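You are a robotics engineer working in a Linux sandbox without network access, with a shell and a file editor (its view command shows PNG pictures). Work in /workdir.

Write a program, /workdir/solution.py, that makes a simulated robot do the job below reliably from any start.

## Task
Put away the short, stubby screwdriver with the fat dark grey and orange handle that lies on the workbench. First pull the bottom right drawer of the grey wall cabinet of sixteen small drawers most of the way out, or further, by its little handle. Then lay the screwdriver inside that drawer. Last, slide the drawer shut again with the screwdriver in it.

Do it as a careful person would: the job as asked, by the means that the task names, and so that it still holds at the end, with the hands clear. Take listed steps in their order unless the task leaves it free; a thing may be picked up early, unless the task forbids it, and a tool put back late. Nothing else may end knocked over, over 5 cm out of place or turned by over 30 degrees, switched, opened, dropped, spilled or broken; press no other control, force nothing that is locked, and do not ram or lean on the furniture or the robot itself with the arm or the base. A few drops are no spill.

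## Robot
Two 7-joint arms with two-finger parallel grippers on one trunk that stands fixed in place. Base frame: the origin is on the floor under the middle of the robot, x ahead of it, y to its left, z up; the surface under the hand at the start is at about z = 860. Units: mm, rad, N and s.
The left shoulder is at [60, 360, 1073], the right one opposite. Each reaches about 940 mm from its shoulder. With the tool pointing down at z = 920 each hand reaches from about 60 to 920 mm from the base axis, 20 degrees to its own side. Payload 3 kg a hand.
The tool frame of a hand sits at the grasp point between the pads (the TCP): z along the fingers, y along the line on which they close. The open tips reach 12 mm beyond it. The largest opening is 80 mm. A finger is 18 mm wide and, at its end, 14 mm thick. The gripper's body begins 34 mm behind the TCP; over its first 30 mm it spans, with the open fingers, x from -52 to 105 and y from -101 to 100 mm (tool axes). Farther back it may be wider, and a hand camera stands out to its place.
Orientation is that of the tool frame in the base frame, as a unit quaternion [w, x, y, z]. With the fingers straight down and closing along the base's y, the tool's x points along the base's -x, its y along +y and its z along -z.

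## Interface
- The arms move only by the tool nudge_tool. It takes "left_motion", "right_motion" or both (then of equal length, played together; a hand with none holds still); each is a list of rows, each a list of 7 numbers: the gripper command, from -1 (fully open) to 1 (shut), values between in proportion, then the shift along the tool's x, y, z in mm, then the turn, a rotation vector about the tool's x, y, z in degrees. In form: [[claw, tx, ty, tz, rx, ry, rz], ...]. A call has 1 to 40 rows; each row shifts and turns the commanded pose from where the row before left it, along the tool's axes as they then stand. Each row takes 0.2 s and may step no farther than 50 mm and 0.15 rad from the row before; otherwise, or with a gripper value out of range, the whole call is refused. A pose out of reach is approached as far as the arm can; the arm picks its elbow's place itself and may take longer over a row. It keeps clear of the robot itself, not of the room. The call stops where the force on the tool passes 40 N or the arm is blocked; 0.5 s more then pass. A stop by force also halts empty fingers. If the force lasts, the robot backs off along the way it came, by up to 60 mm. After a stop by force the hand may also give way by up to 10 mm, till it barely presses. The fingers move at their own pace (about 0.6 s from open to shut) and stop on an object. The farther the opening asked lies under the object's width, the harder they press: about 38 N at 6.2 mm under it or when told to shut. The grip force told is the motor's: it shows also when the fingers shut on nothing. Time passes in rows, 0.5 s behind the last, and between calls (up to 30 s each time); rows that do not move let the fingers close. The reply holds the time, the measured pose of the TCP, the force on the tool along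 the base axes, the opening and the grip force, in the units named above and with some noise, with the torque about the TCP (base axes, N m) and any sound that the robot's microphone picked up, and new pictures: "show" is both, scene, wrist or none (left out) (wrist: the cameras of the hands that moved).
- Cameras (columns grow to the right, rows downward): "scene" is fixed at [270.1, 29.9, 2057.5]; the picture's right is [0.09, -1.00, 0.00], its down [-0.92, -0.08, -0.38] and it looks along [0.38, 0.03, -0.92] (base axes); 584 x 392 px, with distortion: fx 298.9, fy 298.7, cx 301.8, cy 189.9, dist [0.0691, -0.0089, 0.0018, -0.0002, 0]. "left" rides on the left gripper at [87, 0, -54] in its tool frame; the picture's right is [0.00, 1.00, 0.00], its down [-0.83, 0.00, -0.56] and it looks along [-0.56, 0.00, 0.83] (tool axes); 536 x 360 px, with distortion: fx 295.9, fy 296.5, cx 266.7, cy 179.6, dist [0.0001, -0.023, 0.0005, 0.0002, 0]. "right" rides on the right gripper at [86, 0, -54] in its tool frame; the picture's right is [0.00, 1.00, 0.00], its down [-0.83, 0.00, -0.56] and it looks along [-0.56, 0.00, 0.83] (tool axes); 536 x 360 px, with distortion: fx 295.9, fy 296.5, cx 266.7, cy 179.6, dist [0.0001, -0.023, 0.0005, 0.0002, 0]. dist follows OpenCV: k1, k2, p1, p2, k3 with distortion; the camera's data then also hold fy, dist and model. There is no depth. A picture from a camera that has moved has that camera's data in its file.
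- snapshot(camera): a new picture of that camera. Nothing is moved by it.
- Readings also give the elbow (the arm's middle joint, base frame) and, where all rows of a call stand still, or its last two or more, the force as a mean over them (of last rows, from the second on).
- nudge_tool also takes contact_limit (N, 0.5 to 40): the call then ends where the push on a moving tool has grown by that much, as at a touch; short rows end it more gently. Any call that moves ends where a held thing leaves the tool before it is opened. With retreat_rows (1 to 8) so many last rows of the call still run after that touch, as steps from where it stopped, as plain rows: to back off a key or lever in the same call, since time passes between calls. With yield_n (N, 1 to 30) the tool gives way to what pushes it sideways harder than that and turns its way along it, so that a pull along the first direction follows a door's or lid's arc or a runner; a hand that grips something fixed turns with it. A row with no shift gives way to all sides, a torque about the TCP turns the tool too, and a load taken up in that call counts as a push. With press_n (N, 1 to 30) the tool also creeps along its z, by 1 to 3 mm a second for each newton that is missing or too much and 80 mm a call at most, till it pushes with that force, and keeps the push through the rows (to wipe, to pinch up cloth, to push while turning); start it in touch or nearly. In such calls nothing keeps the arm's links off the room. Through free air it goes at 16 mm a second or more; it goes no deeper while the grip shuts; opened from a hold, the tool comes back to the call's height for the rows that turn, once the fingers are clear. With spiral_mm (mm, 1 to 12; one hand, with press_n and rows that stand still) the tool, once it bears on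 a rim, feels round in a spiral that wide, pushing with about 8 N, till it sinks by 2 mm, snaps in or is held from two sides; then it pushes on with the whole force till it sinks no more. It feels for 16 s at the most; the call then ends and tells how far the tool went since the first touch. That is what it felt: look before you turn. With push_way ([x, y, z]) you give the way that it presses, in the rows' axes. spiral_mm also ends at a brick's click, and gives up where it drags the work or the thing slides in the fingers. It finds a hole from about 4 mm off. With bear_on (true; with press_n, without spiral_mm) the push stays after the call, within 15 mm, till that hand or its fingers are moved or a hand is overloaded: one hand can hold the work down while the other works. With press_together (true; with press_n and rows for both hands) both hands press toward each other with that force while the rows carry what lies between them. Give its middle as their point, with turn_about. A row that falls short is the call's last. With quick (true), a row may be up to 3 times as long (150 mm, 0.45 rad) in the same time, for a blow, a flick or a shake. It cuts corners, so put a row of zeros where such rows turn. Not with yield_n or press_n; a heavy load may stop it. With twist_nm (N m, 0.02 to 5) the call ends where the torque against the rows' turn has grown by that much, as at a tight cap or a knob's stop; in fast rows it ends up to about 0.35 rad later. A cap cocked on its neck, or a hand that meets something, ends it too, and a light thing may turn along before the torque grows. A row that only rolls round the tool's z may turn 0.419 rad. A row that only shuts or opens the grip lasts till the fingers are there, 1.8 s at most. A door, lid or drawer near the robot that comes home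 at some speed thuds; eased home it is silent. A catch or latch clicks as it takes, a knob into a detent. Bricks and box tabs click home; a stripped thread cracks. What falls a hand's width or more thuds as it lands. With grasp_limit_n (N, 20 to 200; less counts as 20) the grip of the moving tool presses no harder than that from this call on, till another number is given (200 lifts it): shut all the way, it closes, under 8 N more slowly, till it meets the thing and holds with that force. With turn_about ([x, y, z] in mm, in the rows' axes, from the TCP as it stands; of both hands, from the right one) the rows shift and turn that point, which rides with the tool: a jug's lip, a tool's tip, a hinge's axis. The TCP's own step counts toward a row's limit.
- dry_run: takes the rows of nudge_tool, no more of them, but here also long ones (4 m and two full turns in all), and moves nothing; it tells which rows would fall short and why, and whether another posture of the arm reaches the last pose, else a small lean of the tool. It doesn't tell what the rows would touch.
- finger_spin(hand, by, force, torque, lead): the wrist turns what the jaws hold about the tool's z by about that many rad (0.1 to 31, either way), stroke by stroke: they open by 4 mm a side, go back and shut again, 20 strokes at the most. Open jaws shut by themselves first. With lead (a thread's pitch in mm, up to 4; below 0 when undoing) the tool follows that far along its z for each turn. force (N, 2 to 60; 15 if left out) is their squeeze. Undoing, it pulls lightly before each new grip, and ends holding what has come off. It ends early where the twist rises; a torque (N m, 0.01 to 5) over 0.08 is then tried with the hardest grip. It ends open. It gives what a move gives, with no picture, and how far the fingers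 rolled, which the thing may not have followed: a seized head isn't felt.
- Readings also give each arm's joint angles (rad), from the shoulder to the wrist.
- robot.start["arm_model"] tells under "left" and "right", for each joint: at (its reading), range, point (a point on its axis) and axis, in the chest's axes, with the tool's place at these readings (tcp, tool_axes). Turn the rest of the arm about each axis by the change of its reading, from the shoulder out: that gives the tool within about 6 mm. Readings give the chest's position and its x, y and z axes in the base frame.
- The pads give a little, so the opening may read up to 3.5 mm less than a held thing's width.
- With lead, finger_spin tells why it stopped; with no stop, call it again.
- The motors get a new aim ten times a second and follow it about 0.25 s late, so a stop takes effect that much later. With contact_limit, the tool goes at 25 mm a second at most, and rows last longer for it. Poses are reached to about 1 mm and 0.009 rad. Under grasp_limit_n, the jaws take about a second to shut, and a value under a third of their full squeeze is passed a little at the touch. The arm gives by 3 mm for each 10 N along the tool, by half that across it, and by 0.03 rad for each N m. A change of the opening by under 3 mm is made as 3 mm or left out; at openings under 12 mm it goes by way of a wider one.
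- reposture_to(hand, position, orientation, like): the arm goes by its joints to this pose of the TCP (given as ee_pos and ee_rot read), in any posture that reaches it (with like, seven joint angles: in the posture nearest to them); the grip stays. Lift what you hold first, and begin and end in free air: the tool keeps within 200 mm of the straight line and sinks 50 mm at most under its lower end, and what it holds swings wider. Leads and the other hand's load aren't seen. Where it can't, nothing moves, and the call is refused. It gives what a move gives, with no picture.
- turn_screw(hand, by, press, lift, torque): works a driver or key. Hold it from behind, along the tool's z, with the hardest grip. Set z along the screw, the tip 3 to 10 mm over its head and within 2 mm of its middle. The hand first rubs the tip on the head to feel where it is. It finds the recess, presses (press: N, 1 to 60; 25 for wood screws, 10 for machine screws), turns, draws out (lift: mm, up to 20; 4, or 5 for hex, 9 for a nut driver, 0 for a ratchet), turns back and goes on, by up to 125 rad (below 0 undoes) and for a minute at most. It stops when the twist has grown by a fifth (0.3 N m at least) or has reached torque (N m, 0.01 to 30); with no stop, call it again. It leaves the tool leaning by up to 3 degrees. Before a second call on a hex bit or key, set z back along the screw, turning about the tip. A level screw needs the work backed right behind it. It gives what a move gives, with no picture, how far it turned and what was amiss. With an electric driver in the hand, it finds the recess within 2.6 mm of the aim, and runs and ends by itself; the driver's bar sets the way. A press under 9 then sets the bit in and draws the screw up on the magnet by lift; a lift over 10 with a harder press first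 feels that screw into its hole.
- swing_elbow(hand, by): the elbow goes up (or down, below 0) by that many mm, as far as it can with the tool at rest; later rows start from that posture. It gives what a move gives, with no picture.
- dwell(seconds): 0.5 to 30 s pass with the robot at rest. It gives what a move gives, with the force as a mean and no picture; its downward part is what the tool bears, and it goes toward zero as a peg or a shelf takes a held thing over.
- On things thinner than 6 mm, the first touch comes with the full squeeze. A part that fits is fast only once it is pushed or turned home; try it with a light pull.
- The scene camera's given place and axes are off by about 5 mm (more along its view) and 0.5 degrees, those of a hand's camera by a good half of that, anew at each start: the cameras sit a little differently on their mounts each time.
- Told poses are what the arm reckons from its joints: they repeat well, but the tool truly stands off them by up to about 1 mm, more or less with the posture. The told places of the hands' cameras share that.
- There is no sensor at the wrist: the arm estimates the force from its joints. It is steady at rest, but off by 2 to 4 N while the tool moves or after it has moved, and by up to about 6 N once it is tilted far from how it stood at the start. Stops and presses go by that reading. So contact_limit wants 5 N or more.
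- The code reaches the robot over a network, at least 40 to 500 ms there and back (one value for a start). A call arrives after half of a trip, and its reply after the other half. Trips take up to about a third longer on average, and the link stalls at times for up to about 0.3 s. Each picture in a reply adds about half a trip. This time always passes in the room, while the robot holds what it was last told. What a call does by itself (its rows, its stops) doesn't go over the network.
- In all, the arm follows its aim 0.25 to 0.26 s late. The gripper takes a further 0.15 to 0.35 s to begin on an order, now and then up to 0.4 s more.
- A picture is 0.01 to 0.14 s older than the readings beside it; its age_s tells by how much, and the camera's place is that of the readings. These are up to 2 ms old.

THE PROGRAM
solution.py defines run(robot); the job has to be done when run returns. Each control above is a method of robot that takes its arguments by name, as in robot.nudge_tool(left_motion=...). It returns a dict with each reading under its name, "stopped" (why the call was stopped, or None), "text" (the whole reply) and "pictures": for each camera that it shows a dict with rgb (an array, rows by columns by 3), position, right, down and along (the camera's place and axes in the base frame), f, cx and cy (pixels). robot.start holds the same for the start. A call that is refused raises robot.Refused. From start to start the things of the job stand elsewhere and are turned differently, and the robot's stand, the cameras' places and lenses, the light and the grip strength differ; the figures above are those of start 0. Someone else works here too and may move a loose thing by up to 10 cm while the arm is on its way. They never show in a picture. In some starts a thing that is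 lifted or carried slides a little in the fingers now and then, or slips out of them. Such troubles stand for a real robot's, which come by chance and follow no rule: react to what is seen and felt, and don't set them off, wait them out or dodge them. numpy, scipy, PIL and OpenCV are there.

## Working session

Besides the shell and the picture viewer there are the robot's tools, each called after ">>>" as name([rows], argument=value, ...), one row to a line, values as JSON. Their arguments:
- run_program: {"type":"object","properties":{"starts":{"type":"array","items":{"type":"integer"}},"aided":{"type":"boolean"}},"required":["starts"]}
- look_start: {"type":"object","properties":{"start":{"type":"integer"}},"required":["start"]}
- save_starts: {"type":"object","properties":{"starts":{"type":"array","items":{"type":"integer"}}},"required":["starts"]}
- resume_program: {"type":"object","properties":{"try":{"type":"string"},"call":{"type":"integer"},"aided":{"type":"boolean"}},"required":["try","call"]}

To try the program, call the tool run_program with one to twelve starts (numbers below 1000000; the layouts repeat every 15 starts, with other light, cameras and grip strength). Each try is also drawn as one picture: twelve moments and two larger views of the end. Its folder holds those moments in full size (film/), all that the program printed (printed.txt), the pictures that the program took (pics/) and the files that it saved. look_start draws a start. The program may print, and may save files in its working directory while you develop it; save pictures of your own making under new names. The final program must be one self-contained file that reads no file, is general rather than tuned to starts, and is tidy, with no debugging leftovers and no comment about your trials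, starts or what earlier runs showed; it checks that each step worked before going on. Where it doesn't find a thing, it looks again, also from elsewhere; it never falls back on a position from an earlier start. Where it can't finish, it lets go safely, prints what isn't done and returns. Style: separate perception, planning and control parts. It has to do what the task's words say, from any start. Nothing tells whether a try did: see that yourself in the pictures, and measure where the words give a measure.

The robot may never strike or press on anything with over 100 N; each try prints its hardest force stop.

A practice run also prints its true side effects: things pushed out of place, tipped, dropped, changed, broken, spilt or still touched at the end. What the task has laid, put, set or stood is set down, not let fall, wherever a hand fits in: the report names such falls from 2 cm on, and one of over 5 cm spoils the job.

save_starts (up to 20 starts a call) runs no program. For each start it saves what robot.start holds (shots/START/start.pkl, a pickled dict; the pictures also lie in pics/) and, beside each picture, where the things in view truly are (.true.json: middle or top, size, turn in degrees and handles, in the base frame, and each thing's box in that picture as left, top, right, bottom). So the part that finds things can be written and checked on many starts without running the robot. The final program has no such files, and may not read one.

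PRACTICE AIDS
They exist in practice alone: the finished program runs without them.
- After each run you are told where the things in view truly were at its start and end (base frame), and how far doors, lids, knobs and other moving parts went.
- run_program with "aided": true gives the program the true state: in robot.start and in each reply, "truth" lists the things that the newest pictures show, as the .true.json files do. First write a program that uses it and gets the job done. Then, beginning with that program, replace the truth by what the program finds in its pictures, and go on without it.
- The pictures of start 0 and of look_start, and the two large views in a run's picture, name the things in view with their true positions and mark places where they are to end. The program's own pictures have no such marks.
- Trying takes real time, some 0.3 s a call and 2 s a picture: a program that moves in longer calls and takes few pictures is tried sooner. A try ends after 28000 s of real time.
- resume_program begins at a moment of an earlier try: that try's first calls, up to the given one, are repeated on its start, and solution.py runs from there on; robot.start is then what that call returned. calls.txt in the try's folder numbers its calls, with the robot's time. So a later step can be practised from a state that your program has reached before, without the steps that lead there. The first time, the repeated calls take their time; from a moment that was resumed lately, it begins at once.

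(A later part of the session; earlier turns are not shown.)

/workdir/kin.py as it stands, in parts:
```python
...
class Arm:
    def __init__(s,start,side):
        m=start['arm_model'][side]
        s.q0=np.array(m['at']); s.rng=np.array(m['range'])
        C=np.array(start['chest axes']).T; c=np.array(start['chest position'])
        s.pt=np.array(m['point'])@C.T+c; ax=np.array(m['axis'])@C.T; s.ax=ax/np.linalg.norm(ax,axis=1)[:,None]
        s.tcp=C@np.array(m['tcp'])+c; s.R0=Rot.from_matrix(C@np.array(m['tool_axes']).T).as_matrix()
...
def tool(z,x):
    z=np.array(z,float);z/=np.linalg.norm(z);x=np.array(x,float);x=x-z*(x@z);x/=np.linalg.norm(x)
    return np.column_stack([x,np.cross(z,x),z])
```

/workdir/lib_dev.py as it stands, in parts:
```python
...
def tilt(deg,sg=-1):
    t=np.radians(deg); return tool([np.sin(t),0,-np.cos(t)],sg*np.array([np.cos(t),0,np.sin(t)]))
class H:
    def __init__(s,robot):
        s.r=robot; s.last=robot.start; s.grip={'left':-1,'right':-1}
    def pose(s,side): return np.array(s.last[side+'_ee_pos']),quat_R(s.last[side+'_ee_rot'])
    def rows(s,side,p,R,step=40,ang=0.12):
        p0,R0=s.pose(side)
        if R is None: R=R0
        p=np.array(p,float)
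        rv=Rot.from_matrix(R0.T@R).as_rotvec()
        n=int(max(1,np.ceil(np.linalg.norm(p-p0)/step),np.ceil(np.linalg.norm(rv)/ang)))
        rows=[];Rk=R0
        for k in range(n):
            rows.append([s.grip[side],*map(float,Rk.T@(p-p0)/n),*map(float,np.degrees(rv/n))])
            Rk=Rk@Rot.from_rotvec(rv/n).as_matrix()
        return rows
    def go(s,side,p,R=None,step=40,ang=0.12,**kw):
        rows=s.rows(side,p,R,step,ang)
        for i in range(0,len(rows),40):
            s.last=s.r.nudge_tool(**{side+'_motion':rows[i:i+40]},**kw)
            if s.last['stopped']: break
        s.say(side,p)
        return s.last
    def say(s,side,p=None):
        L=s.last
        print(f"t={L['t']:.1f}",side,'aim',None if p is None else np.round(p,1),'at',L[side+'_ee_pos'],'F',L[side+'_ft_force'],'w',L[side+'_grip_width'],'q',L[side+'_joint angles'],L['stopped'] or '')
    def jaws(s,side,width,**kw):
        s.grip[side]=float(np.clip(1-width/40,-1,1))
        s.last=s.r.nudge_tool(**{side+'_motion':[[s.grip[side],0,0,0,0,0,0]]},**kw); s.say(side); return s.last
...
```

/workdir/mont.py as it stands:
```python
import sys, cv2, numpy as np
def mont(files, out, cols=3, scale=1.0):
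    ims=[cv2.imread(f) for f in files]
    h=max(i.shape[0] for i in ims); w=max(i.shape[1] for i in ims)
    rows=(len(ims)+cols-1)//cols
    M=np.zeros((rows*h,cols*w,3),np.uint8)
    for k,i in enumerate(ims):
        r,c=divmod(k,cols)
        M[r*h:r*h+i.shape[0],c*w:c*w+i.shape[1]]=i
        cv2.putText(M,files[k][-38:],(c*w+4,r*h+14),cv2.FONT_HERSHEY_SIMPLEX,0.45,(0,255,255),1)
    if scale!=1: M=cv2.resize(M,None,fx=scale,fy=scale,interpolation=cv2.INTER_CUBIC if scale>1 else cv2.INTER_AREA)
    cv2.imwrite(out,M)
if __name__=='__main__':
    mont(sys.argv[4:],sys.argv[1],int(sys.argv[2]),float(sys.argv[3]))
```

View /workdir/viz/a.png

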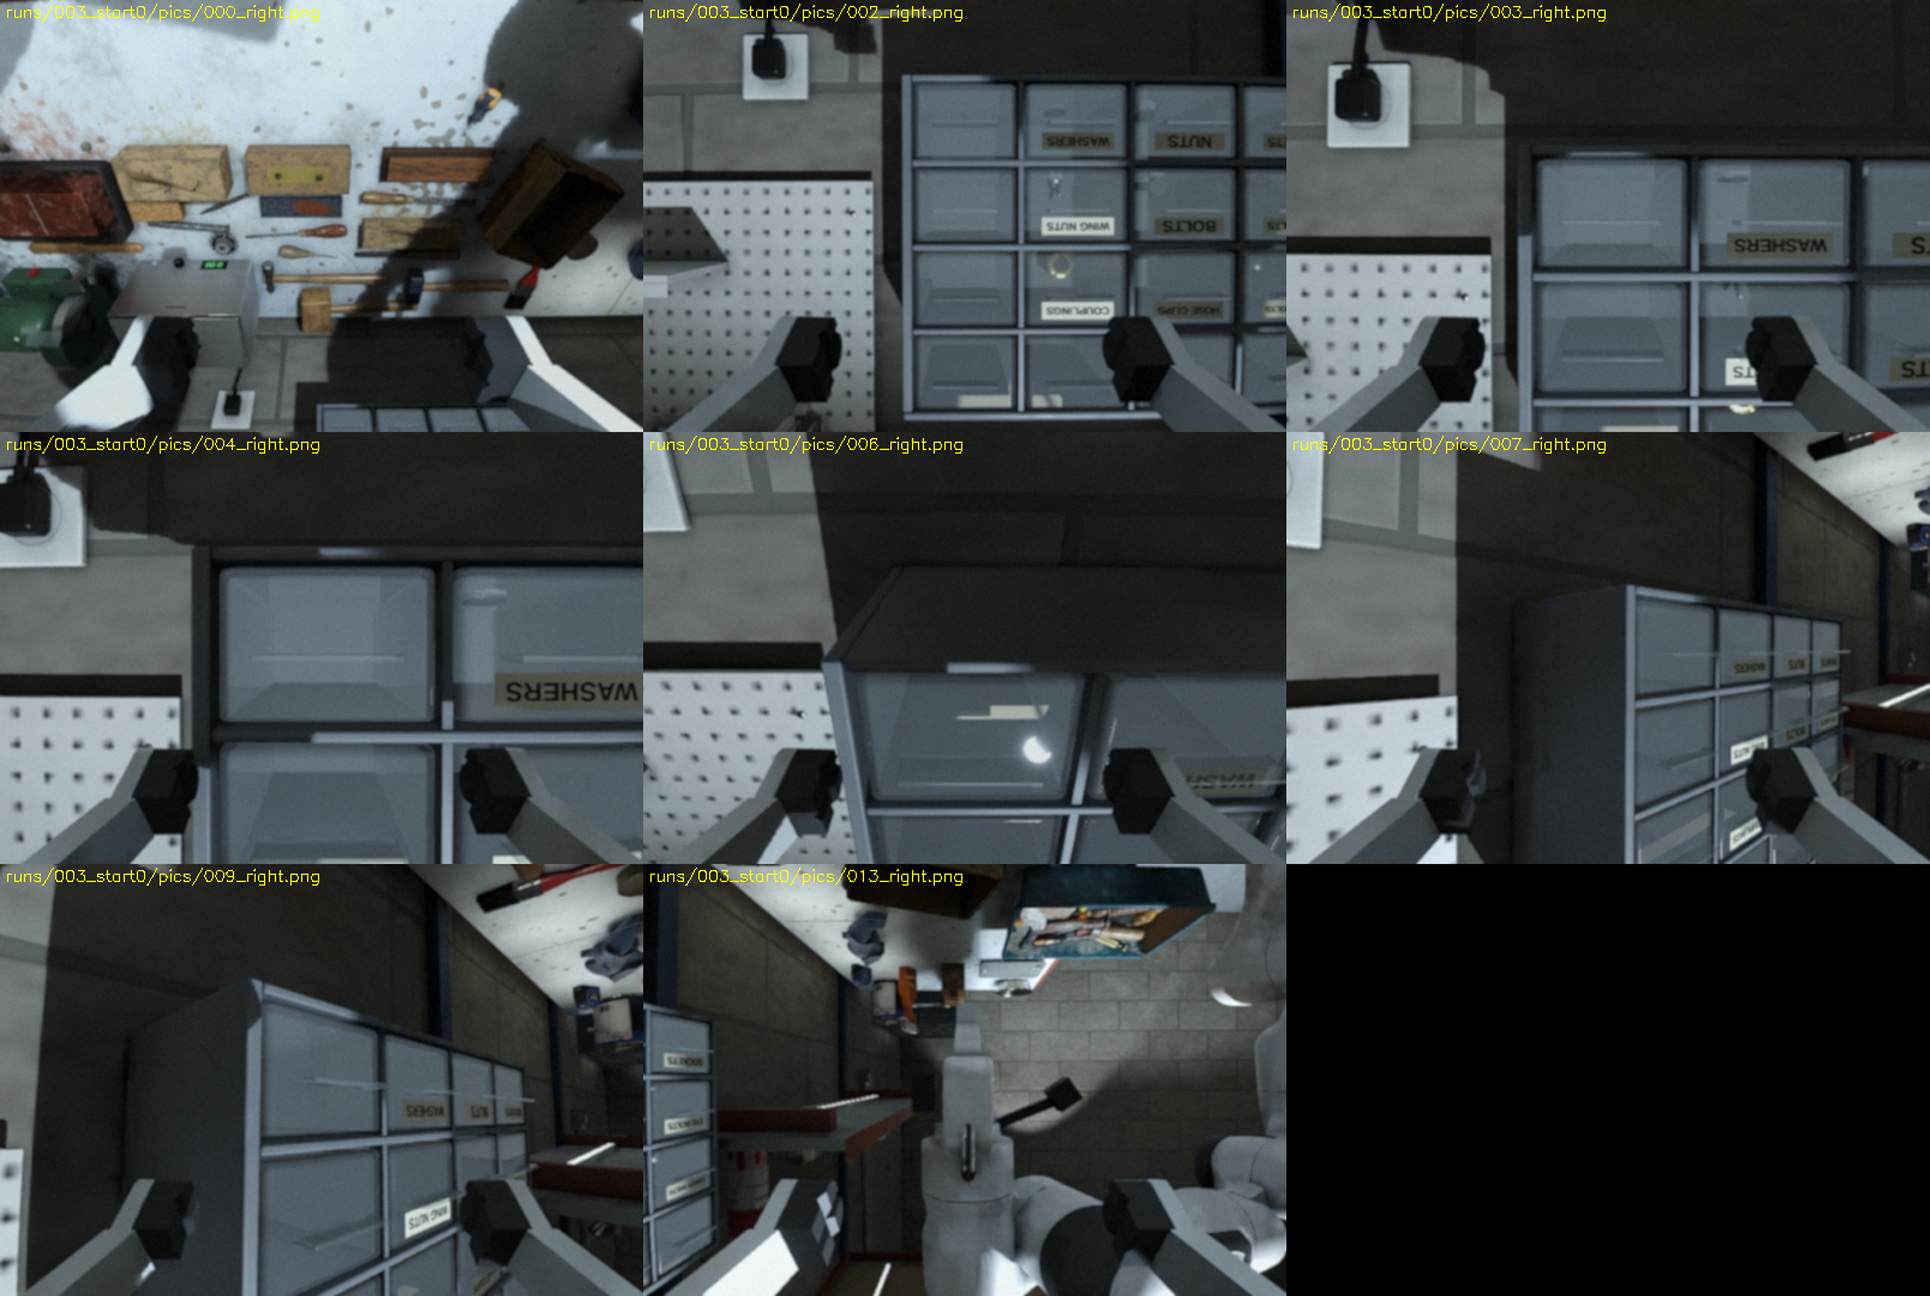

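View /workdir/runs/003_start0/film.png

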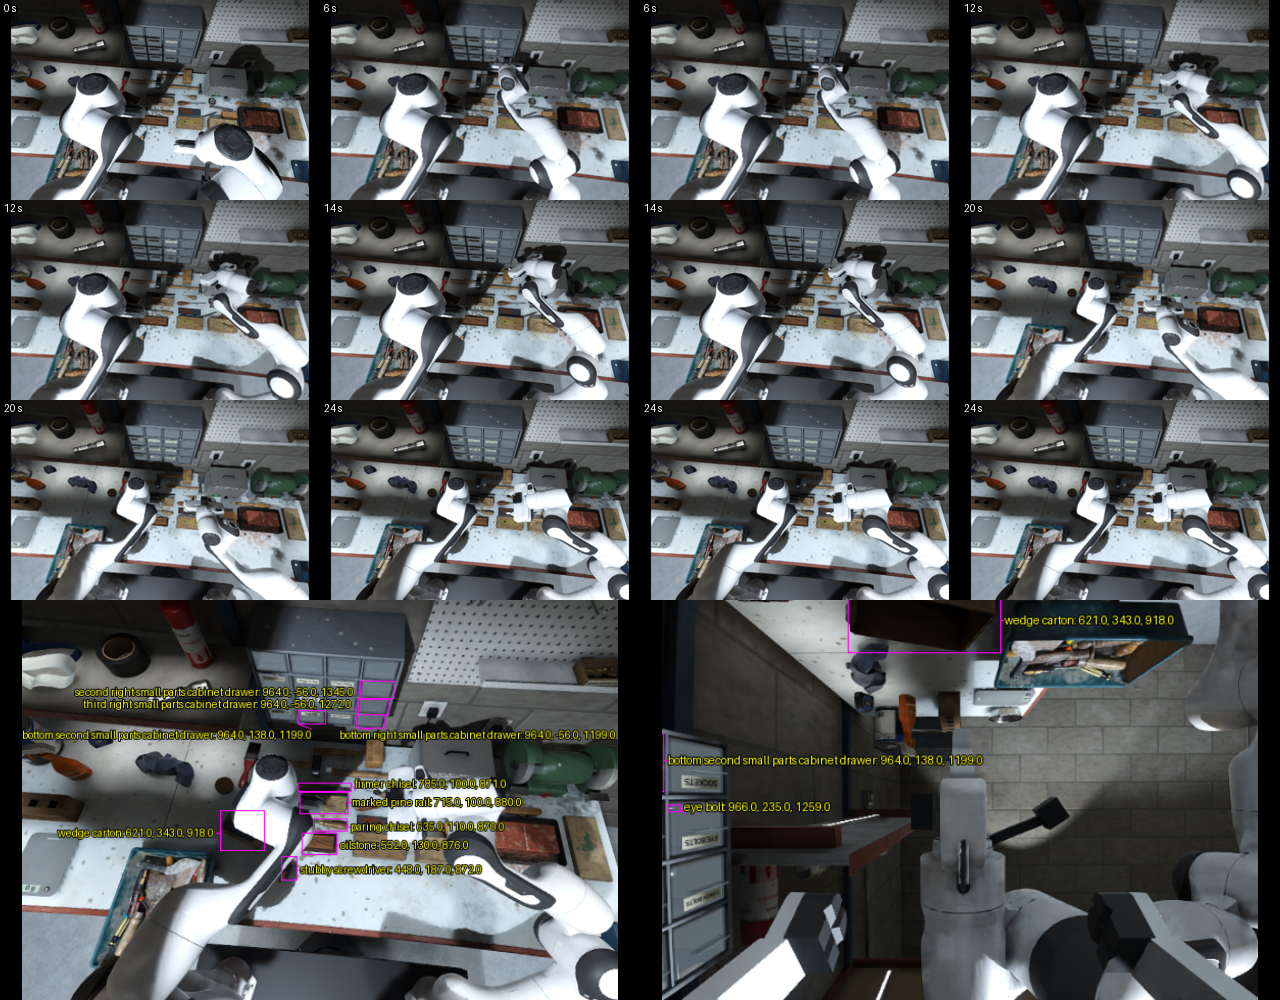

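```bash
cd /workdir; cat > cam.py <<'E'
import json, cv2, numpy as np
class Cam:
    def __init__(s,d,rgb=None):
        s.p=np.array(d['position'],float); R=np.array([d['right'],d['down'],d['along']],float)
        u,_,vt=np.linalg.svd(R); s.R=u@vt
        s.K=np.array([[d['f'],0,d['cx']],[0,d.get('fy',d['f']),d['cy']],[0,0,1]]); s.d=np.array(d.get('dist',[0]*5),float)
        s.rgb=d.get('rgb',rgb)
    def proj(s,P):
        P=np.asarray(P,float); c=(P-s.p)@s.R.T
        x=c[...,0]/c[...,2]; y=c[...,1]/c[...,2]; r2=x*x+y*y; k1,k2,p1,p2,k3=s.d
        f=1+r2*(k1+r2*(k2+r2*k3))
        xd=x*f+2*p1*x*y+p2*(r2+2*x*x); yd=y*f+p1*(r2+2*y*y)+2*p2*x*y
        return np.stack([s.K[0,0]*xd+s.K[0,2],s.K[1,1]*yd+s.K[1,2]],-1)
    def ray(s,uv):
        n=cv2.undistortPoints(np.array(uv,float).reshape(-1,1,2),s.K,s.d).reshape(-1,2)
        return np.c_[n,np.ones(len(n))]@s.R
    def hit(s,uv,axis,val):
        r=s.ray(uv); return s.p+r*((val-s.p[axis])/r[:,axis])[:,None]
    def ortho(s,o,u,v,nu,nv):
        a,b=np.meshgrid(np.arange(nu),np.arange(nv))
        P=np.array(o,float)+a[...,None]*np.array(u,float)+b[...,None]*np.array(v,float)
        m=s.proj(P).astype(np.float32)
        m[((P-s.p)@s.R[2])<1]=-100
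        return cv2.remap(s.rgb,m[...,0],m[...,1],cv2.INTER_CUBIC)
def load(path):
    path=path[:-4] if path.endswith('.png') else path
    return Cam(json.load(open(path+'.json')),cv2.imread(path+'.png')[...,::-1].copy())
def save(f,im): cv2.imwrite(f,np.ascontiguousarray(im[...,::-1]) if im.ndim==3 else im)
def gam(im,g=0.7,k=1.3): return (np.clip((im/255.)**g*k,0,1)*255).astype(np.uint8)
def grid(im,ou,ov,su,sv,step):
    im=im.copy();h,w=im.shape[:2]
    for ax,(o,sc,n) in enumerate(((ou,su,w),(ov,sv,h))):
        lo,hi=sorted((o,o+sc*n))
        for t in np.arange(np.ceil(lo/step)*step,hi,step):
            k=int(round((t-o)/sc))
            if ax==0: cv2.line(im,(k,0),(k,8),(255,255,0)); cv2.putText(im,f'{t:.0f}',(k-12,20),0,0.35,(255,255,0))
            else: cv2.line(im,(0,k),(8,k),(255,255,0)); cv2.putText(im,f'{t:.0f}',(10,k+4),0,0.35,(255,255,0))
    return im
E
python3 -c "
from cam import *
D='runs/003_start0/pics/'
ims=[]
for n in ['002','003','004','006','007','009']:
    c=load(D+n+'_right')
    ims.append(grid(gam(c.ortho([890,10,1260],[0,-.2,0],[0,0,-.2],640,550)),10,1260,-.2,-.2,10))
save('viz/a.png',np.vstack([np.hstack(ims[:3]),np.hstack(ims[3:])]))
c=load(D+'013_right')
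save('viz/b.png',grid(gam(c.ortho([680,170,1350],[-.3,0,0],[0,0,-.3],900,650)),680,1350,-.3,-.3,10))
"
```

```text
(no output)
```

View /workdir/viz/a.png

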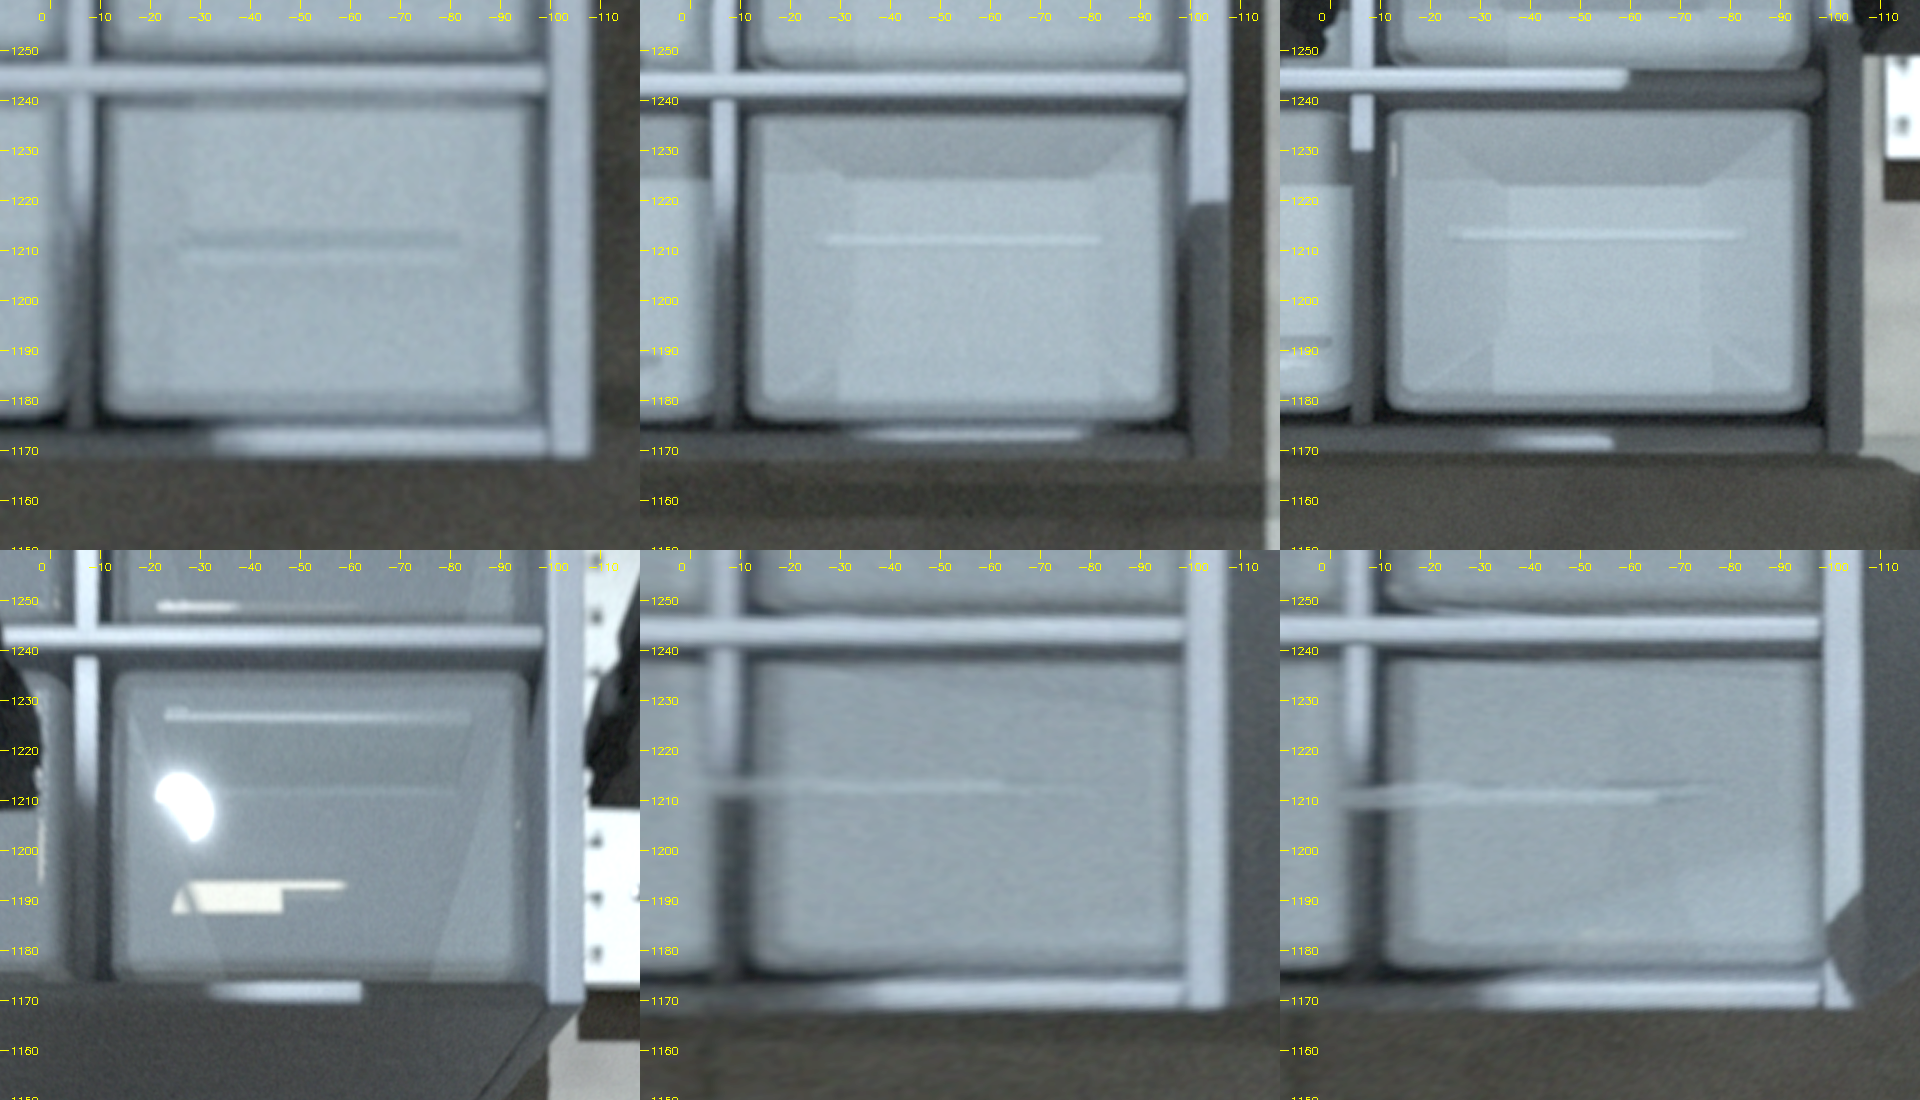

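View /workdir/viz/b.png

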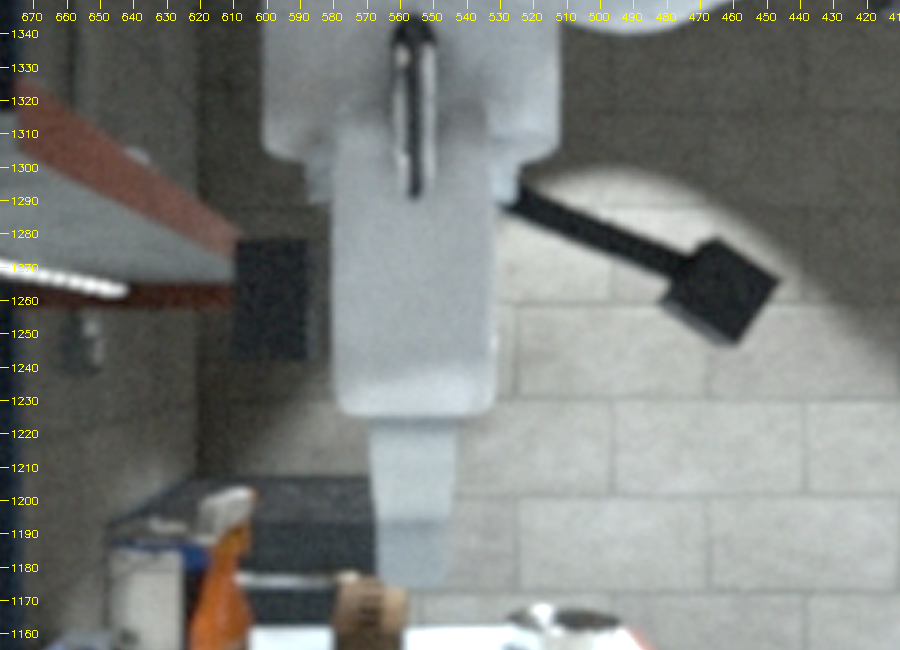

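```bash
cd /workdir; cat > exp2.py <<'E'
def Rz(d): return Rot.from_euler('z',d,degrees=True).as_matrix()
def run(robot):
    h=H(robot)
    T={t['name']:t for t in robot.start['truth']}
    c=np.array(T['stubby screwdriver']['centre']); yaw=T['stubby screwdriver']['yaw']
    hd=np.array(T['bottom right small parts cabinet drawer']['handles'][0])
    R=Rz(yaw)@tilt(0)
    h.go('left',c+[0,0,140],R,show='wrist')
    h.go('left',c+[0,0,50],R,show='wrist')
    h.go('left',c+[0,0,140],R)
    R=Rz(yaw)@tilt(-34)
    h.go('left',c+[25,-10,45],R,show='wrist')
    h.go('left',c+[0,0,140],Rz(yaw+90)@tilt(0))
    h.go('left',c+[0,0,30],Rz(yaw+90)@tilt(0),show='wrist')
    h.go('left',[450,300,1200],tilt(0))
    Rp=tool([1,0,0],[0,-1,0])
    h.go('right',hd+[-150,0,0],tilt(90))
    h.go('right',hd+[-100,0,0],Rp,show='wrist')
    print(h.last['text'])
    h.jaws('right',24)
    h.go('right',hd+[-25,0,0],Rp,show='wrist')
    h.go('right',hd+[5,0,0],Rp,contact_limit=6,step=4,show='wrist')
    print(h.last['text'])
    p=h.pose('right')[0]
    h.go('right',p+[-3,0,0],Rp)
    h.jaws('right',0,show='wrist')
    print(h.last['text'])
    for k in range(5):
        h.go('right',h.pose('right')[0]+[-22,0,0],None,step=8,contact_limit=15)
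    h.go('right',h.pose('right')[0]+[-25,0,0],None,step=2,contact_limit=10,show='both')
    print(h.last['text'],h.last['truth'])
    h.jaws('right',24)
    h.go('right',h.pose('right')[0]+[-50,0,0],None,show='wrist')
    print(h.last['truth'][0])
E
cat kin.py lib_dev.py exp2.py > solution.py
```

```text
(no output)
```

>>> run_program(starts=[0], aided=true)

```text
start 0: the program ran to its end; ended at 47 s after 22 calls; force stops 1, the hardest at 40 N; side effects: none; picture: runs/004_start0/film.png
truly, at the start (base frame, mm): bottom right small parts cabinet drawer middle [964.0, -56.0, 1199.0], slid to 0.0 (shut 0.0, open 125.0); stubby screwdriver middle [448.0, 187.0, 872.0], turned -21.0 degrees; bottom right small parts cabinet drawer inside top [965.0, -56.0, 1182.0], turned -90.0 degrees
truly, at the end (base frame, mm): bottom right small parts cabinet drawer middle [839.0, -56.0, 1199.0], slid to 124.8 (shut 0.0, open 125.0); stubby screwdriver middle [449.0, 187.0, 872.0], turned -21.0 degrees; bottom right small parts cabinet drawer inside top [841.0, -56.0, 1182.0], turned -90.0 degrees; third right small parts cabinet drawer middle [964.0, -56.0, 1272.0], slid to 0.0 (shut 0.0, open 125.0); bottom third small parts cabinet drawer middle [964.0, 41.0, 1199.0], slid to 0.0 (shut 0.0, open 125.0); wing nut middle [966.0, 41.0, 1264.0], turned 0.0 degrees; third third small parts cabinet drawer middle [964.0, 41.0, 1272.0], slid to 0.0 (shut 0.0, open 125.0); second right small parts cabinet drawer middle [964.0, -56.0, 1345.0], slid to 0.0 (shut 0.0, open 125.0); brass coupling middle [966.0, 41.0, 1341.0], turned 0.0 degrees; second third small parts cabinet drawer middle [964.0, 41.0, 1345.0], slid to 0.0 (shut 0.0, open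 125.0); bottom second small parts cabinet drawer middle [964.0, 138.0, 1199.0], slid to 0.0 (shut 0.0, open 125.0); third second small parts cabinet drawer middle [964.0, 138.0, 1272.0], slid to 0.0 (shut 0.0, open 125.0); top right small parts cabinet drawer middle [964.0, -56.0, 1418.0], slid to 0.0 (shut 0.0, open 125.0); wedge carton middle [621.0, 343.0, 918.0], turned -111.0 degrees; top third small parts cabinet drawer middle [964.0, 41.0, 1418.0], slid to 0.0 (shut 0.0, open 125.0); second second small parts cabinet drawer middle [964.0, 138.0, 1345.0], slid to 0.0 (shut 0.0, open 125.0)
truly, parts that move: bottom right small parts cabinet drawer slides from 0 (shut) to 125 (open) mm: 0 at the start, 0 to 124.8 on the way, 124.8 at the end; left screw turns from -1080 (shut) to 0 (open) degrees: -1080 at the start, -1080 to -1080 on the way, -1080 at the end; right screw turns from -1080 (shut) to 0 (open) degrees: 0 at the start, 0 to 0 on the way, 0 at the end; orange pliers handle turns from 0 (shut) to 28 (open) degrees: 0 at the start, 0 to 0 on the way, 0 at the end; third right small parts cabinet drawer slides from 0 (shut) to 125 (open) mm: 0 at the start, 0 to 0 on the way, 0 at the end; bottom third small parts cabinet drawer slides from 0 (shut) to 125 (open) mm: 0 at the start, 0 to 0 on the way, 0 at the end; third third small parts cabinet drawer slides from 0 (shut) to 125 (open) mm: 0 at the start, 0 to 0 on the way, 0 at the end; second right small parts cabinet drawer slides from 0 (shut) to 125 (open) mm: 0 at the start, 0 to 0 on the way, 0 at the end
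, 12.0, 19.0], 'yaw': 0.0, 'tilt': 0, 'foot_top_z': [1255.0, 1274.0]}, {'name': 'third third small parts cabinet drawer', 'centre': [964.0, 41.0, 1272.0], 'handles': [[881.0, 41.0, 1287.0]], 'moves': 'slides', 'axis': [-1.0, 0.0, 0.0], 'now': 0.0, 'shut_open': [0.0, 125.0]}, {'name': 'second right small parts cabinet drawer', 'centre': [964.0, -56.0, 1345.0], 'handles': [[881.0, -56.0, 1360.0]], 'moves': 'slides', 'axis': [-1.0, 0.0, 0.0], 'now': 0.0, 'shut_open': [0.0, 125.0]}, {'name': 'brass coupling', 'centre': [966.0, 41.0, 1341.0], 'size': [52.0, 31.0, 27.0], 'yaw': 0.0, 'tilt': 0, 'foot_top_z': [1328.0, 1355.0]}, {'name': 'second third small parts cabinet drawer', 'centre': [964.0, 41.0, 1345.0], 'handles': [[881.0, 41.0, 1360.0]], 'moves': 'slides', 'axis': [-1.0, 0.0, 0.0], 'now': 0.0, 'shut_open': [0.0, 125.0]}, {'name': 'bottom second small parts cabinet drawer', 'centre': [964.0, 138.0, 1199.0], 'handles': [[881.0, 138.0, 1214.0]], 'moves': 'slides', 'axis': [-1.0, 0.0, 0.0], 'now': 0.0, 'shut_open': [0.0, 125.0]}, {'name': 'third second small parts cabinet drawer', 'centre': [964.0, 138.0, 1272.0], 'handles': [[881.0, 138.0, 1287.0]], 'moves': 'slides', 'axis': [-1.0, 0.0, 0.0], 'now': 0.0, 'shut_open': [0.0, 125.0]}, {'name': 'top right small parts cabinet drawer', 'centre': [964.0, -56.0, 1418.0], 'handles': [[881.0, -56.0, 1433.0]], 'moves': 'slides', 'axis': [-1.0, 0.0, 0.0], 'now': 0.0, 'shut_open': [0.0, 125.0]}, {'name': 'top third small parts cabinet drawer', 'centre': [964.0, 41.0, 1418.0], 'handles': [[881.0, 41.0, 1433.0]], 'moves': 'slides', 'axis': [-1.0, 0.0, 0.0], 'now': 0.0, 'shut_open': [0.0, 125.0]}, {'name': 'second second small parts cabinet drawer', 'centre': [964.0, 138.0, 1345.0], 'handles': [[881.0, 138.0, 1360.0]], 'moves': 'slides',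 'axis': [-1.0, 0.0, 0.0], 'now': 0.0, 'shut_open': [0.0, 125.0]}, {'name': 'wedge carton', 'centre': [621.0, 343.0, 918.0], 'size': [149.0, 214.0, 115.0], 'yaw': -111.0, 'tilt': 0, 'foot_top_z': [860.0, 975.0]}]
t=45.7 right aim None at [750.1, -55.5, 1214.5] F [-0.5, -0.6, 2.6] w 23.8 q [-0.358, 0.372, 0.949, 1.789, -2.358, 0.794, 0.613] 
t=47.0 right aim [ 700.1  -55.5 1214.5] at [699.7, -55.2, 1214.1] F [-2.8, 0.9, 1.3] w 23.8 q [-0.407, 0.183, 0.979, 1.951, -2.297, 0.778, 0.717] 
{'name': 'bottom right small parts cabinet drawer', 'centre': [839.0, -56.0, 1199.0], 'handles': [[756.0, -56.0, 1214.0]], 'moves': 'slides', 'axis': [-1.0, 0.0, 0.0], 'now': 124.8, 'shut_open': [0.0, 125.0]}
```

```bash
cd /workdir; D=runs/004_start0; grep '^t=' $D/printed.txt | cut -c1-230; grep -E 'right_(wrist_t|grip_f|ft)|stop|sound|touch' $D/printed.txt | cut -c1-200;  ls $D/pics/*.png; python3 mont.py viz/a.png 4 0.9 $(ls $D/pics/*.png | grep -v 000_)
```

```text
t=3.0 left aim [ 448.  187. 1012.] at [447.7, 187.0, 1012.3] F [-0.7, -1.3, 0.1] w 80.1 q [0.302, -0.298, 0.117, 2.555, 0.044, 0.88, 0.024] 
t=4.5 left aim [448. 187. 922.] at [447.2, 188.0, 922.4] F [0.9, -0.7, 0.6] w 80.1 q [0.295, -0.108, 0.126, 2.634, 0.03, 0.62, 0.026] 
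t=6.0 left aim [ 448.  187. 1012.] at [448.8, 186.1, 1012.0] F [0.2, -0.5, -1.3] w 80.1 q [0.298, -0.293, 0.122, 2.55, 0.044, 0.88, 0.017] 
t=7.8 left aim [473. 177. 917.] at [472.5, 177.2, 916.7] F [-1.5, -0.3, 0.5] w 80.1 q [0.29, 0.283, 0.124, 2.086, -0.007, 1.37, 0.058] 
t=11.5 left aim [ 448.  187. 1012.] at [447.8, 187.5, 1012.0] F [1.3, -1.2, -1.5] w 80.1 q [0.232, -0.3, 0.185, 2.555, 0.072, 0.88, 1.571] 
t=13.1 left aim [448. 187. 902.] at [447.8, 186.8, 902.3] F [0.5, 0.2, 0.9] w 80.1 q [0.215, -0.056, 0.209, 2.642, 0.024, 0.555, 1.606] 
t=16.2 left aim [ 450  300 1200] at [449.3, 300.3, 1200.0] F [0.2, -1.1, -1.3] w 80.1 q [0.328, -0.531, -0.14, 2.258, -0.07, 1.408, 0.216] 
t=20.5 right aim [ 731.  -56. 1214.] at [730.3, -55.2, 1216.8] F [-2.9, 2.2, 1.3] w 80.1 q [-0.637, 0.508, 1.319, 1.881, -2.416, 0.937, 2.063] 
t=24.1 right aim [ 781.  -56. 1214.] at [781.7, -56.7, 1211.2] F [-2.4, -1.4, 1.4] w 80.1 q [-0.309, 0.475, 0.913, 1.677, -2.388, 0.782, 0.555] 
t=26.2 right aim None at [781.8, -57.1, 1211.2] F [-4.2, -0.3, 0.3] w 23.8 q [-0.311, 0.476, 0.913, 1.677, -2.388, 0.784, 0.557] 
t=27.5 right aim [ 856.  -56. 1214.] at [855.9, -55.8, 1213.9] F [-1.8, 1.1, 0.8] w 23.8 q [-0.202, 0.731, 0.876, 1.337, -2.426, 0.712, 0.386] 
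t=29.9 right aim [ 886.  -56. 1214.] at [877.6, -55.5, 1214.5] F [-1.9, -0.5, 0.8] w 23.8 q [-0.154, 0.812, 0.857, 1.206, -2.423, 0.675, 0.325] stopped in row 8 (right hand): the force on the tool passed its limit at 40 N (the rea
t=31.0 right aim [ 874.6  -55.5 1214.5] at [875.1, -55.7, 1213.9] F [-1.0, 0.9, 0.9] w 23.8 q [-0.161, 0.801, 0.857, 1.225, -2.426, 0.679, 0.337] 
t=32.4 right aim None at [874.8, -55.4, 1214.2] F [-1.4, 0.6, 1.9] w 2.8 q [-0.159, 0.801, 0.857, 1.225, -2.426, 0.679, 0.337] 
t=34.2 right aim [ 852.8  -55.4 1214.2] at [852.9, -55.5, 1214.3] F [-3.5, -0.5, 2.8] w 2.8 q [-0.199, 0.717, 0.864, 1.349, -2.423, 0.712, 0.4] 
t=35.9 right aim [ 830.9  -55.5 1214.3] at [831.0, -55.5, 1214.1] F [-0.3, -1.6, 1.9] w 2.8 q [-0.232, 0.639, 0.873, 1.461, -2.414, 0.738, 0.454] 
t=37.5 right aim [ 809.   -55.5 1214.1] at [809.1, -55.6, 1214.3] F [-0.2, -1.9, 1.0] w 2.8 q [-0.262, 0.562, 0.881, 1.56, -2.402, 0.759, 0.503] 
t=39.2 right aim [ 787.1  -55.6 1214.3] at [787.0, -55.5, 1214.3] F [-0.6, -1.6, 0.2] w 2.8 q [-0.29, 0.485, 0.894, 1.651, -2.386, 0.773, 0.55] 
t=40.9 right aim [ 765.   -55.5 1214.3] at [765.2, -55.4, 1214.3] F [-1.2, -2.2, 0.8] w 2.8 q [-0.34, 0.426, 0.941, 1.737, -2.374, 0.792, 0.581] 
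t=43.9 right aim [ 740.2  -55.4 1214.3] at [750.1, -55.4, 1214.5] F [-0.3, -0.3, 2.9] w 2.8 q [-0.358, 0.372, 0.949, 1.789, -2.358, 0.794, 0.613] stopped in row 11 (right hand): the force on the tool changed by as much as was aske
t=45.7 right aim None at [750.1, -55.5, 1214.5] F [-0.5, -0.6, 2.6] w 23.8 q [-0.358, 0.372, 0.949, 1.789, -2.358, 0.794, 0.613] 
t=47.0 right aim [ 700.1  -55.5 1214.5] at [699.7, -55.2, 1214.1] F [-2.8, 0.9, 1.3] w 23.8 q [-0.407, 0.183, 0.979, 1.951, -2.297, 0.778, 0.717] 
right_ft_force: [-2.4, -1.4, 1.4]
right_wrist_torque: [-0.01, -0.07, -0.14]
right_grip_force: 0.0
t=29.9 right aim [ 886.  -56. 1214.] at [877.6, -55.5, 1214.5] F [-1.9, -0.5, 0.8] w 23.8 q [-0.154, 0.812, 0.857, 1.206, -2.423, 0.675, 0.325] stopped in row 8 (right hand): the force on the tool pas
right_ft_force: [-1.9, -0.5, 0.8]
right_wrist_torque: [0.04, -0.18, -0.25]
right_grip_force: 0.1
stops so far: 1, the hardest at 40 N
stopped in row 8 (right hand): the force on the tool passed its limit at 40 N (the readings are from after the stop); the commanded pose is now the measured one
right_ft_force: [-1.4, 0.6, 1.9]
right_wrist_torque: [0.05, -0.17, -0.4]
right_grip_force: 38.2
stops so far: 1, the hardest at 40 N
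t=43.9 right aim [ 740.2  -55.4 1214.3] at [750.1, -55.4, 1214.5] F [-0.3, -0.3, 2.9] w 2.8 q [-0.358, 0.372, 0.949, 1.789, -2.358, 0.794, 0.613] stopped in row 11 (right hand): the force on the tool 
right_ft_force: [-0.3, -0.3, 2.9]
right_wrist_torque: [0.18, 0.01, -0.23]
right_grip_force: 38.1
stops so far: 1, the hardest at 40 N
stopped in row 11 (right hand): the force on the tool changed by as much as was asked; the commanded pose now lies on the row's line, as far along as the tool got [{'name': 'bottom right small parts c
runs/004_start0/pics/000_left.png
runs/004_start0/pics/000_right.png
runs/004_start0/pics/000_scene.png
runs/004_start0/pics/001_left.png
runs/004_start0/pics/002_left.png
runs/004_start0/pics/005_left.png
runs/004_start0/pics/008_left.png
runs/004_start0/pics/012_right.png
runs/004_start0/pics/015_right.png
runs/004_start0/pics/016_right.png
runs/004_start0/pics/018_right.png
runs/004_start0/pics/026_right.png
runs/004_start0/pics/026_scene.png
runs/004_start0/pics/028_right.png
```

View /workdir/viz/a.png

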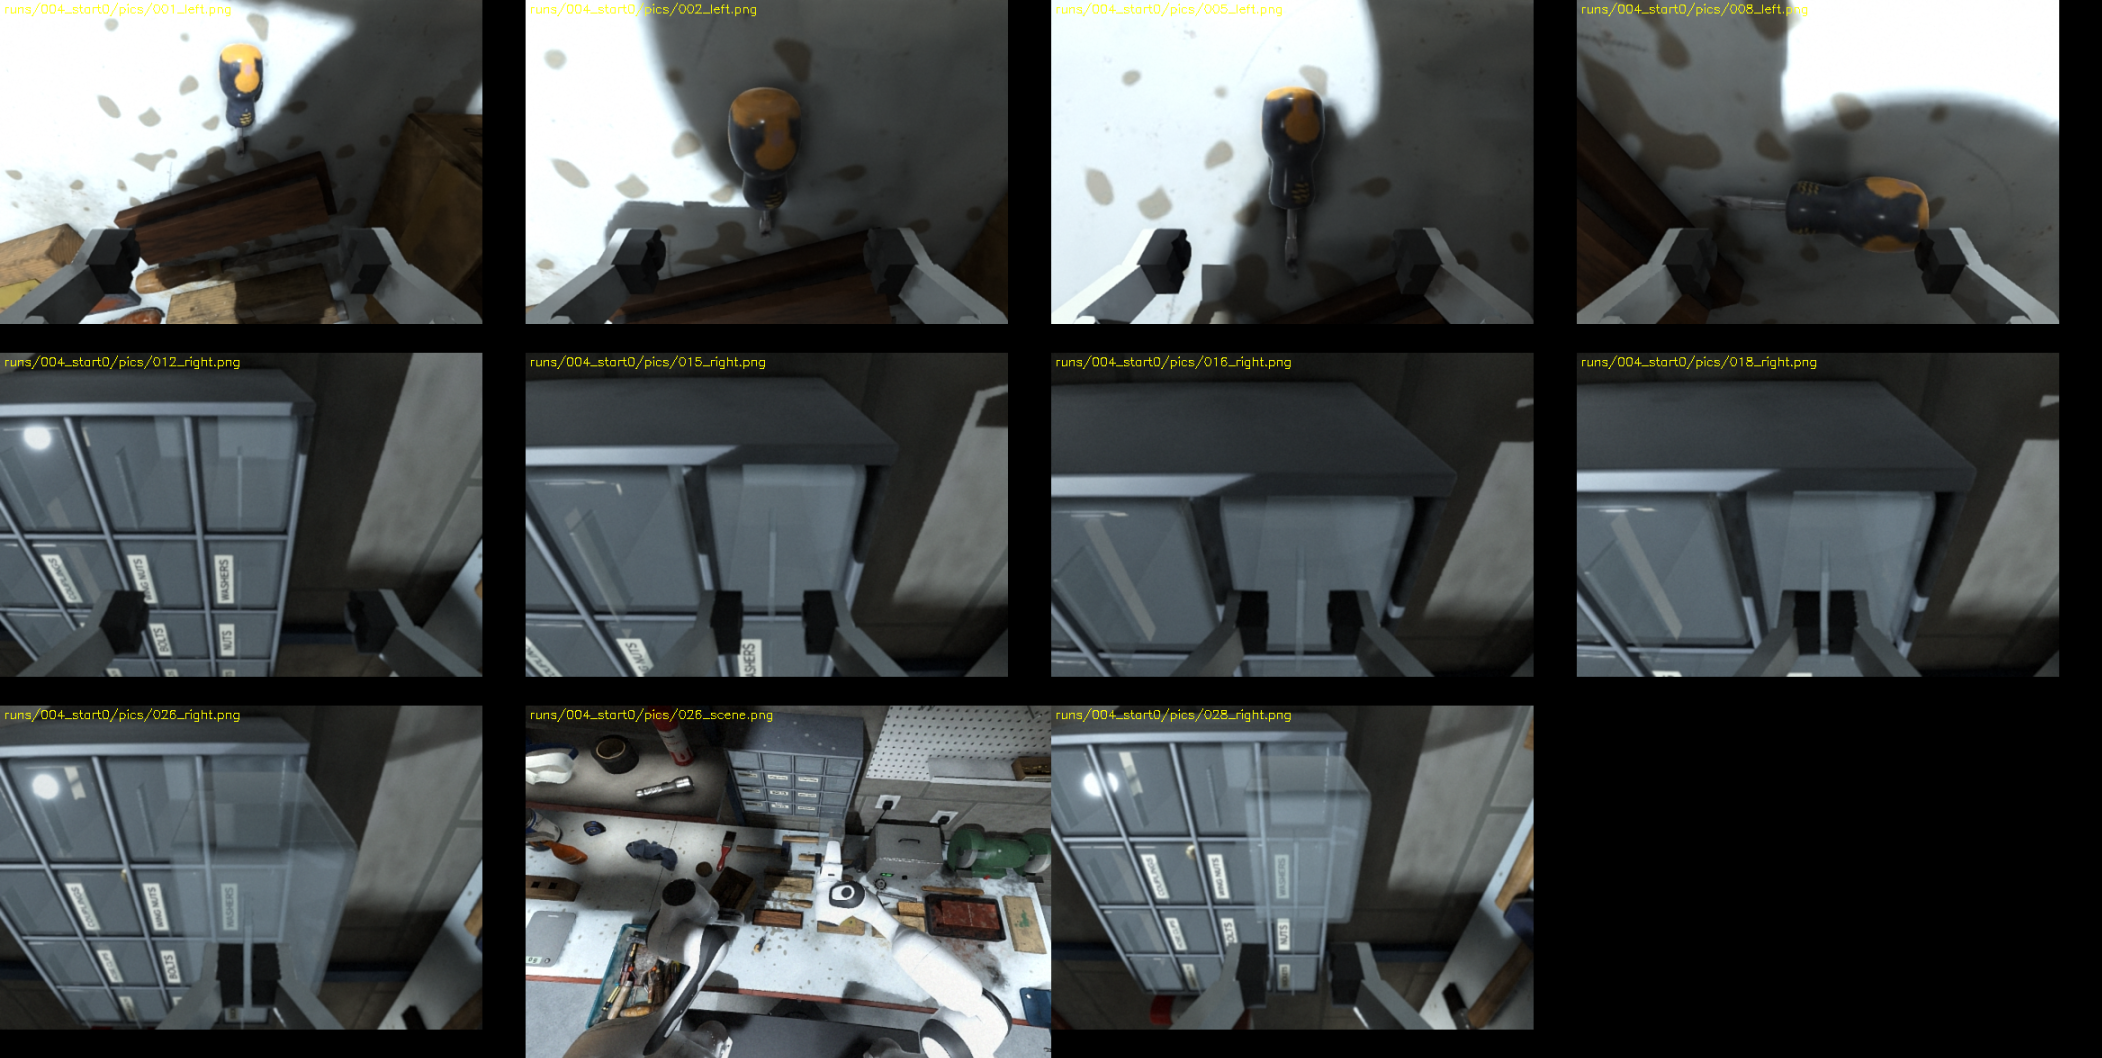

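```bash
cd /workdir; python3 -c "
from cam import *
D='runs/004_start0/pics/'
a=np.radians(-21);u=np.array([np.cos(a),np.sin(a),0]);v=np.array([np.sin(a),-np.cos(a),0])
ims=[]
for n in ['001','002','005','008']:
    c=load(D+n+'_left')
    t=np.radians(6); uu=u*np.cos(t)-np.array([0,0,np.sin(t)])
    ims.append(grid(gam(c.ortho(np.array([448,187,872.])-60*uu-28*v,uu*.15,v*.15,800,370),0.6,1.2),-60,-28,.15,.15,5))
save('viz/a.png',np.vstack([np.hstack(ims[:2]),np.hstack(ims[2:])]))
"
python3 - <<'E'
import re
s=open('/workdir/lib_dev.py').read()
s=s.replace("s.grip={'left':-1,'right':-1}","s.grip={k:float(np.clip(1-s.last[k+'_grip_width']/40,-1,1)) for k in ('left','right')}; s.cmd={k:s.pose(k) for k in s.grip}")
s=s.replace("p0,R0=s.pose(side)\n","p0,R0=s.cmd[side]\n")
s=s.replace("        s.say(side,p)\n        return s.last","        s.cmd[side]=s.pose(side) if s.last['stopped'] else (np.array(p,float),s.cmd[side][1] if R is None else R)\n        s.say(side,p)\n        return s.last")
s=s.replace("L['stopped'] or '')","(L['stopped'] or '')[:90])")
open('/workdir/lib_dev.py','w').write(s)
E
cat > exp3.py <<'E'
def Rz(d): return Rot.from_euler('z',d,degrees=True).as_matrix()
def run(robot):
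    h=H(robot)
    h.go('right',[650,-56,1300],tilt(70,1))
    h.jaws('right',20)
    for th in (45,35,25):
        h.go('right',[805,-55.7,1275],tilt(th,1),show='wrist')
        h.go('right',[805,-55.7,1240],tilt(th,1),show='wrist')
        h.go('right',[805,-55.7,1200],tilt(th,1),step=1,contact_limit=6,show='wrist')
        print(h.last['text'][-900:])
        h.go('right',[805,-55.7,1275])
    h.go('right',[805,-55.7,1240],tilt(35,1))
    h.go('left',[620,150,1290],tilt(56))
    h.go('left',[700,150,1260],Rz(-55)@tilt(56),show='wrist')
    h.go('left',[620,150,1290],tilt(56))
E
cat kin.py lib_dev.py exp3.py > solution.py; tail -3 runs/004_start0/calls.txt
```

```text
20 43.9 s nudge_tool
21 45.7 s nudge_tool
22 47.0 s nudge_tool
```

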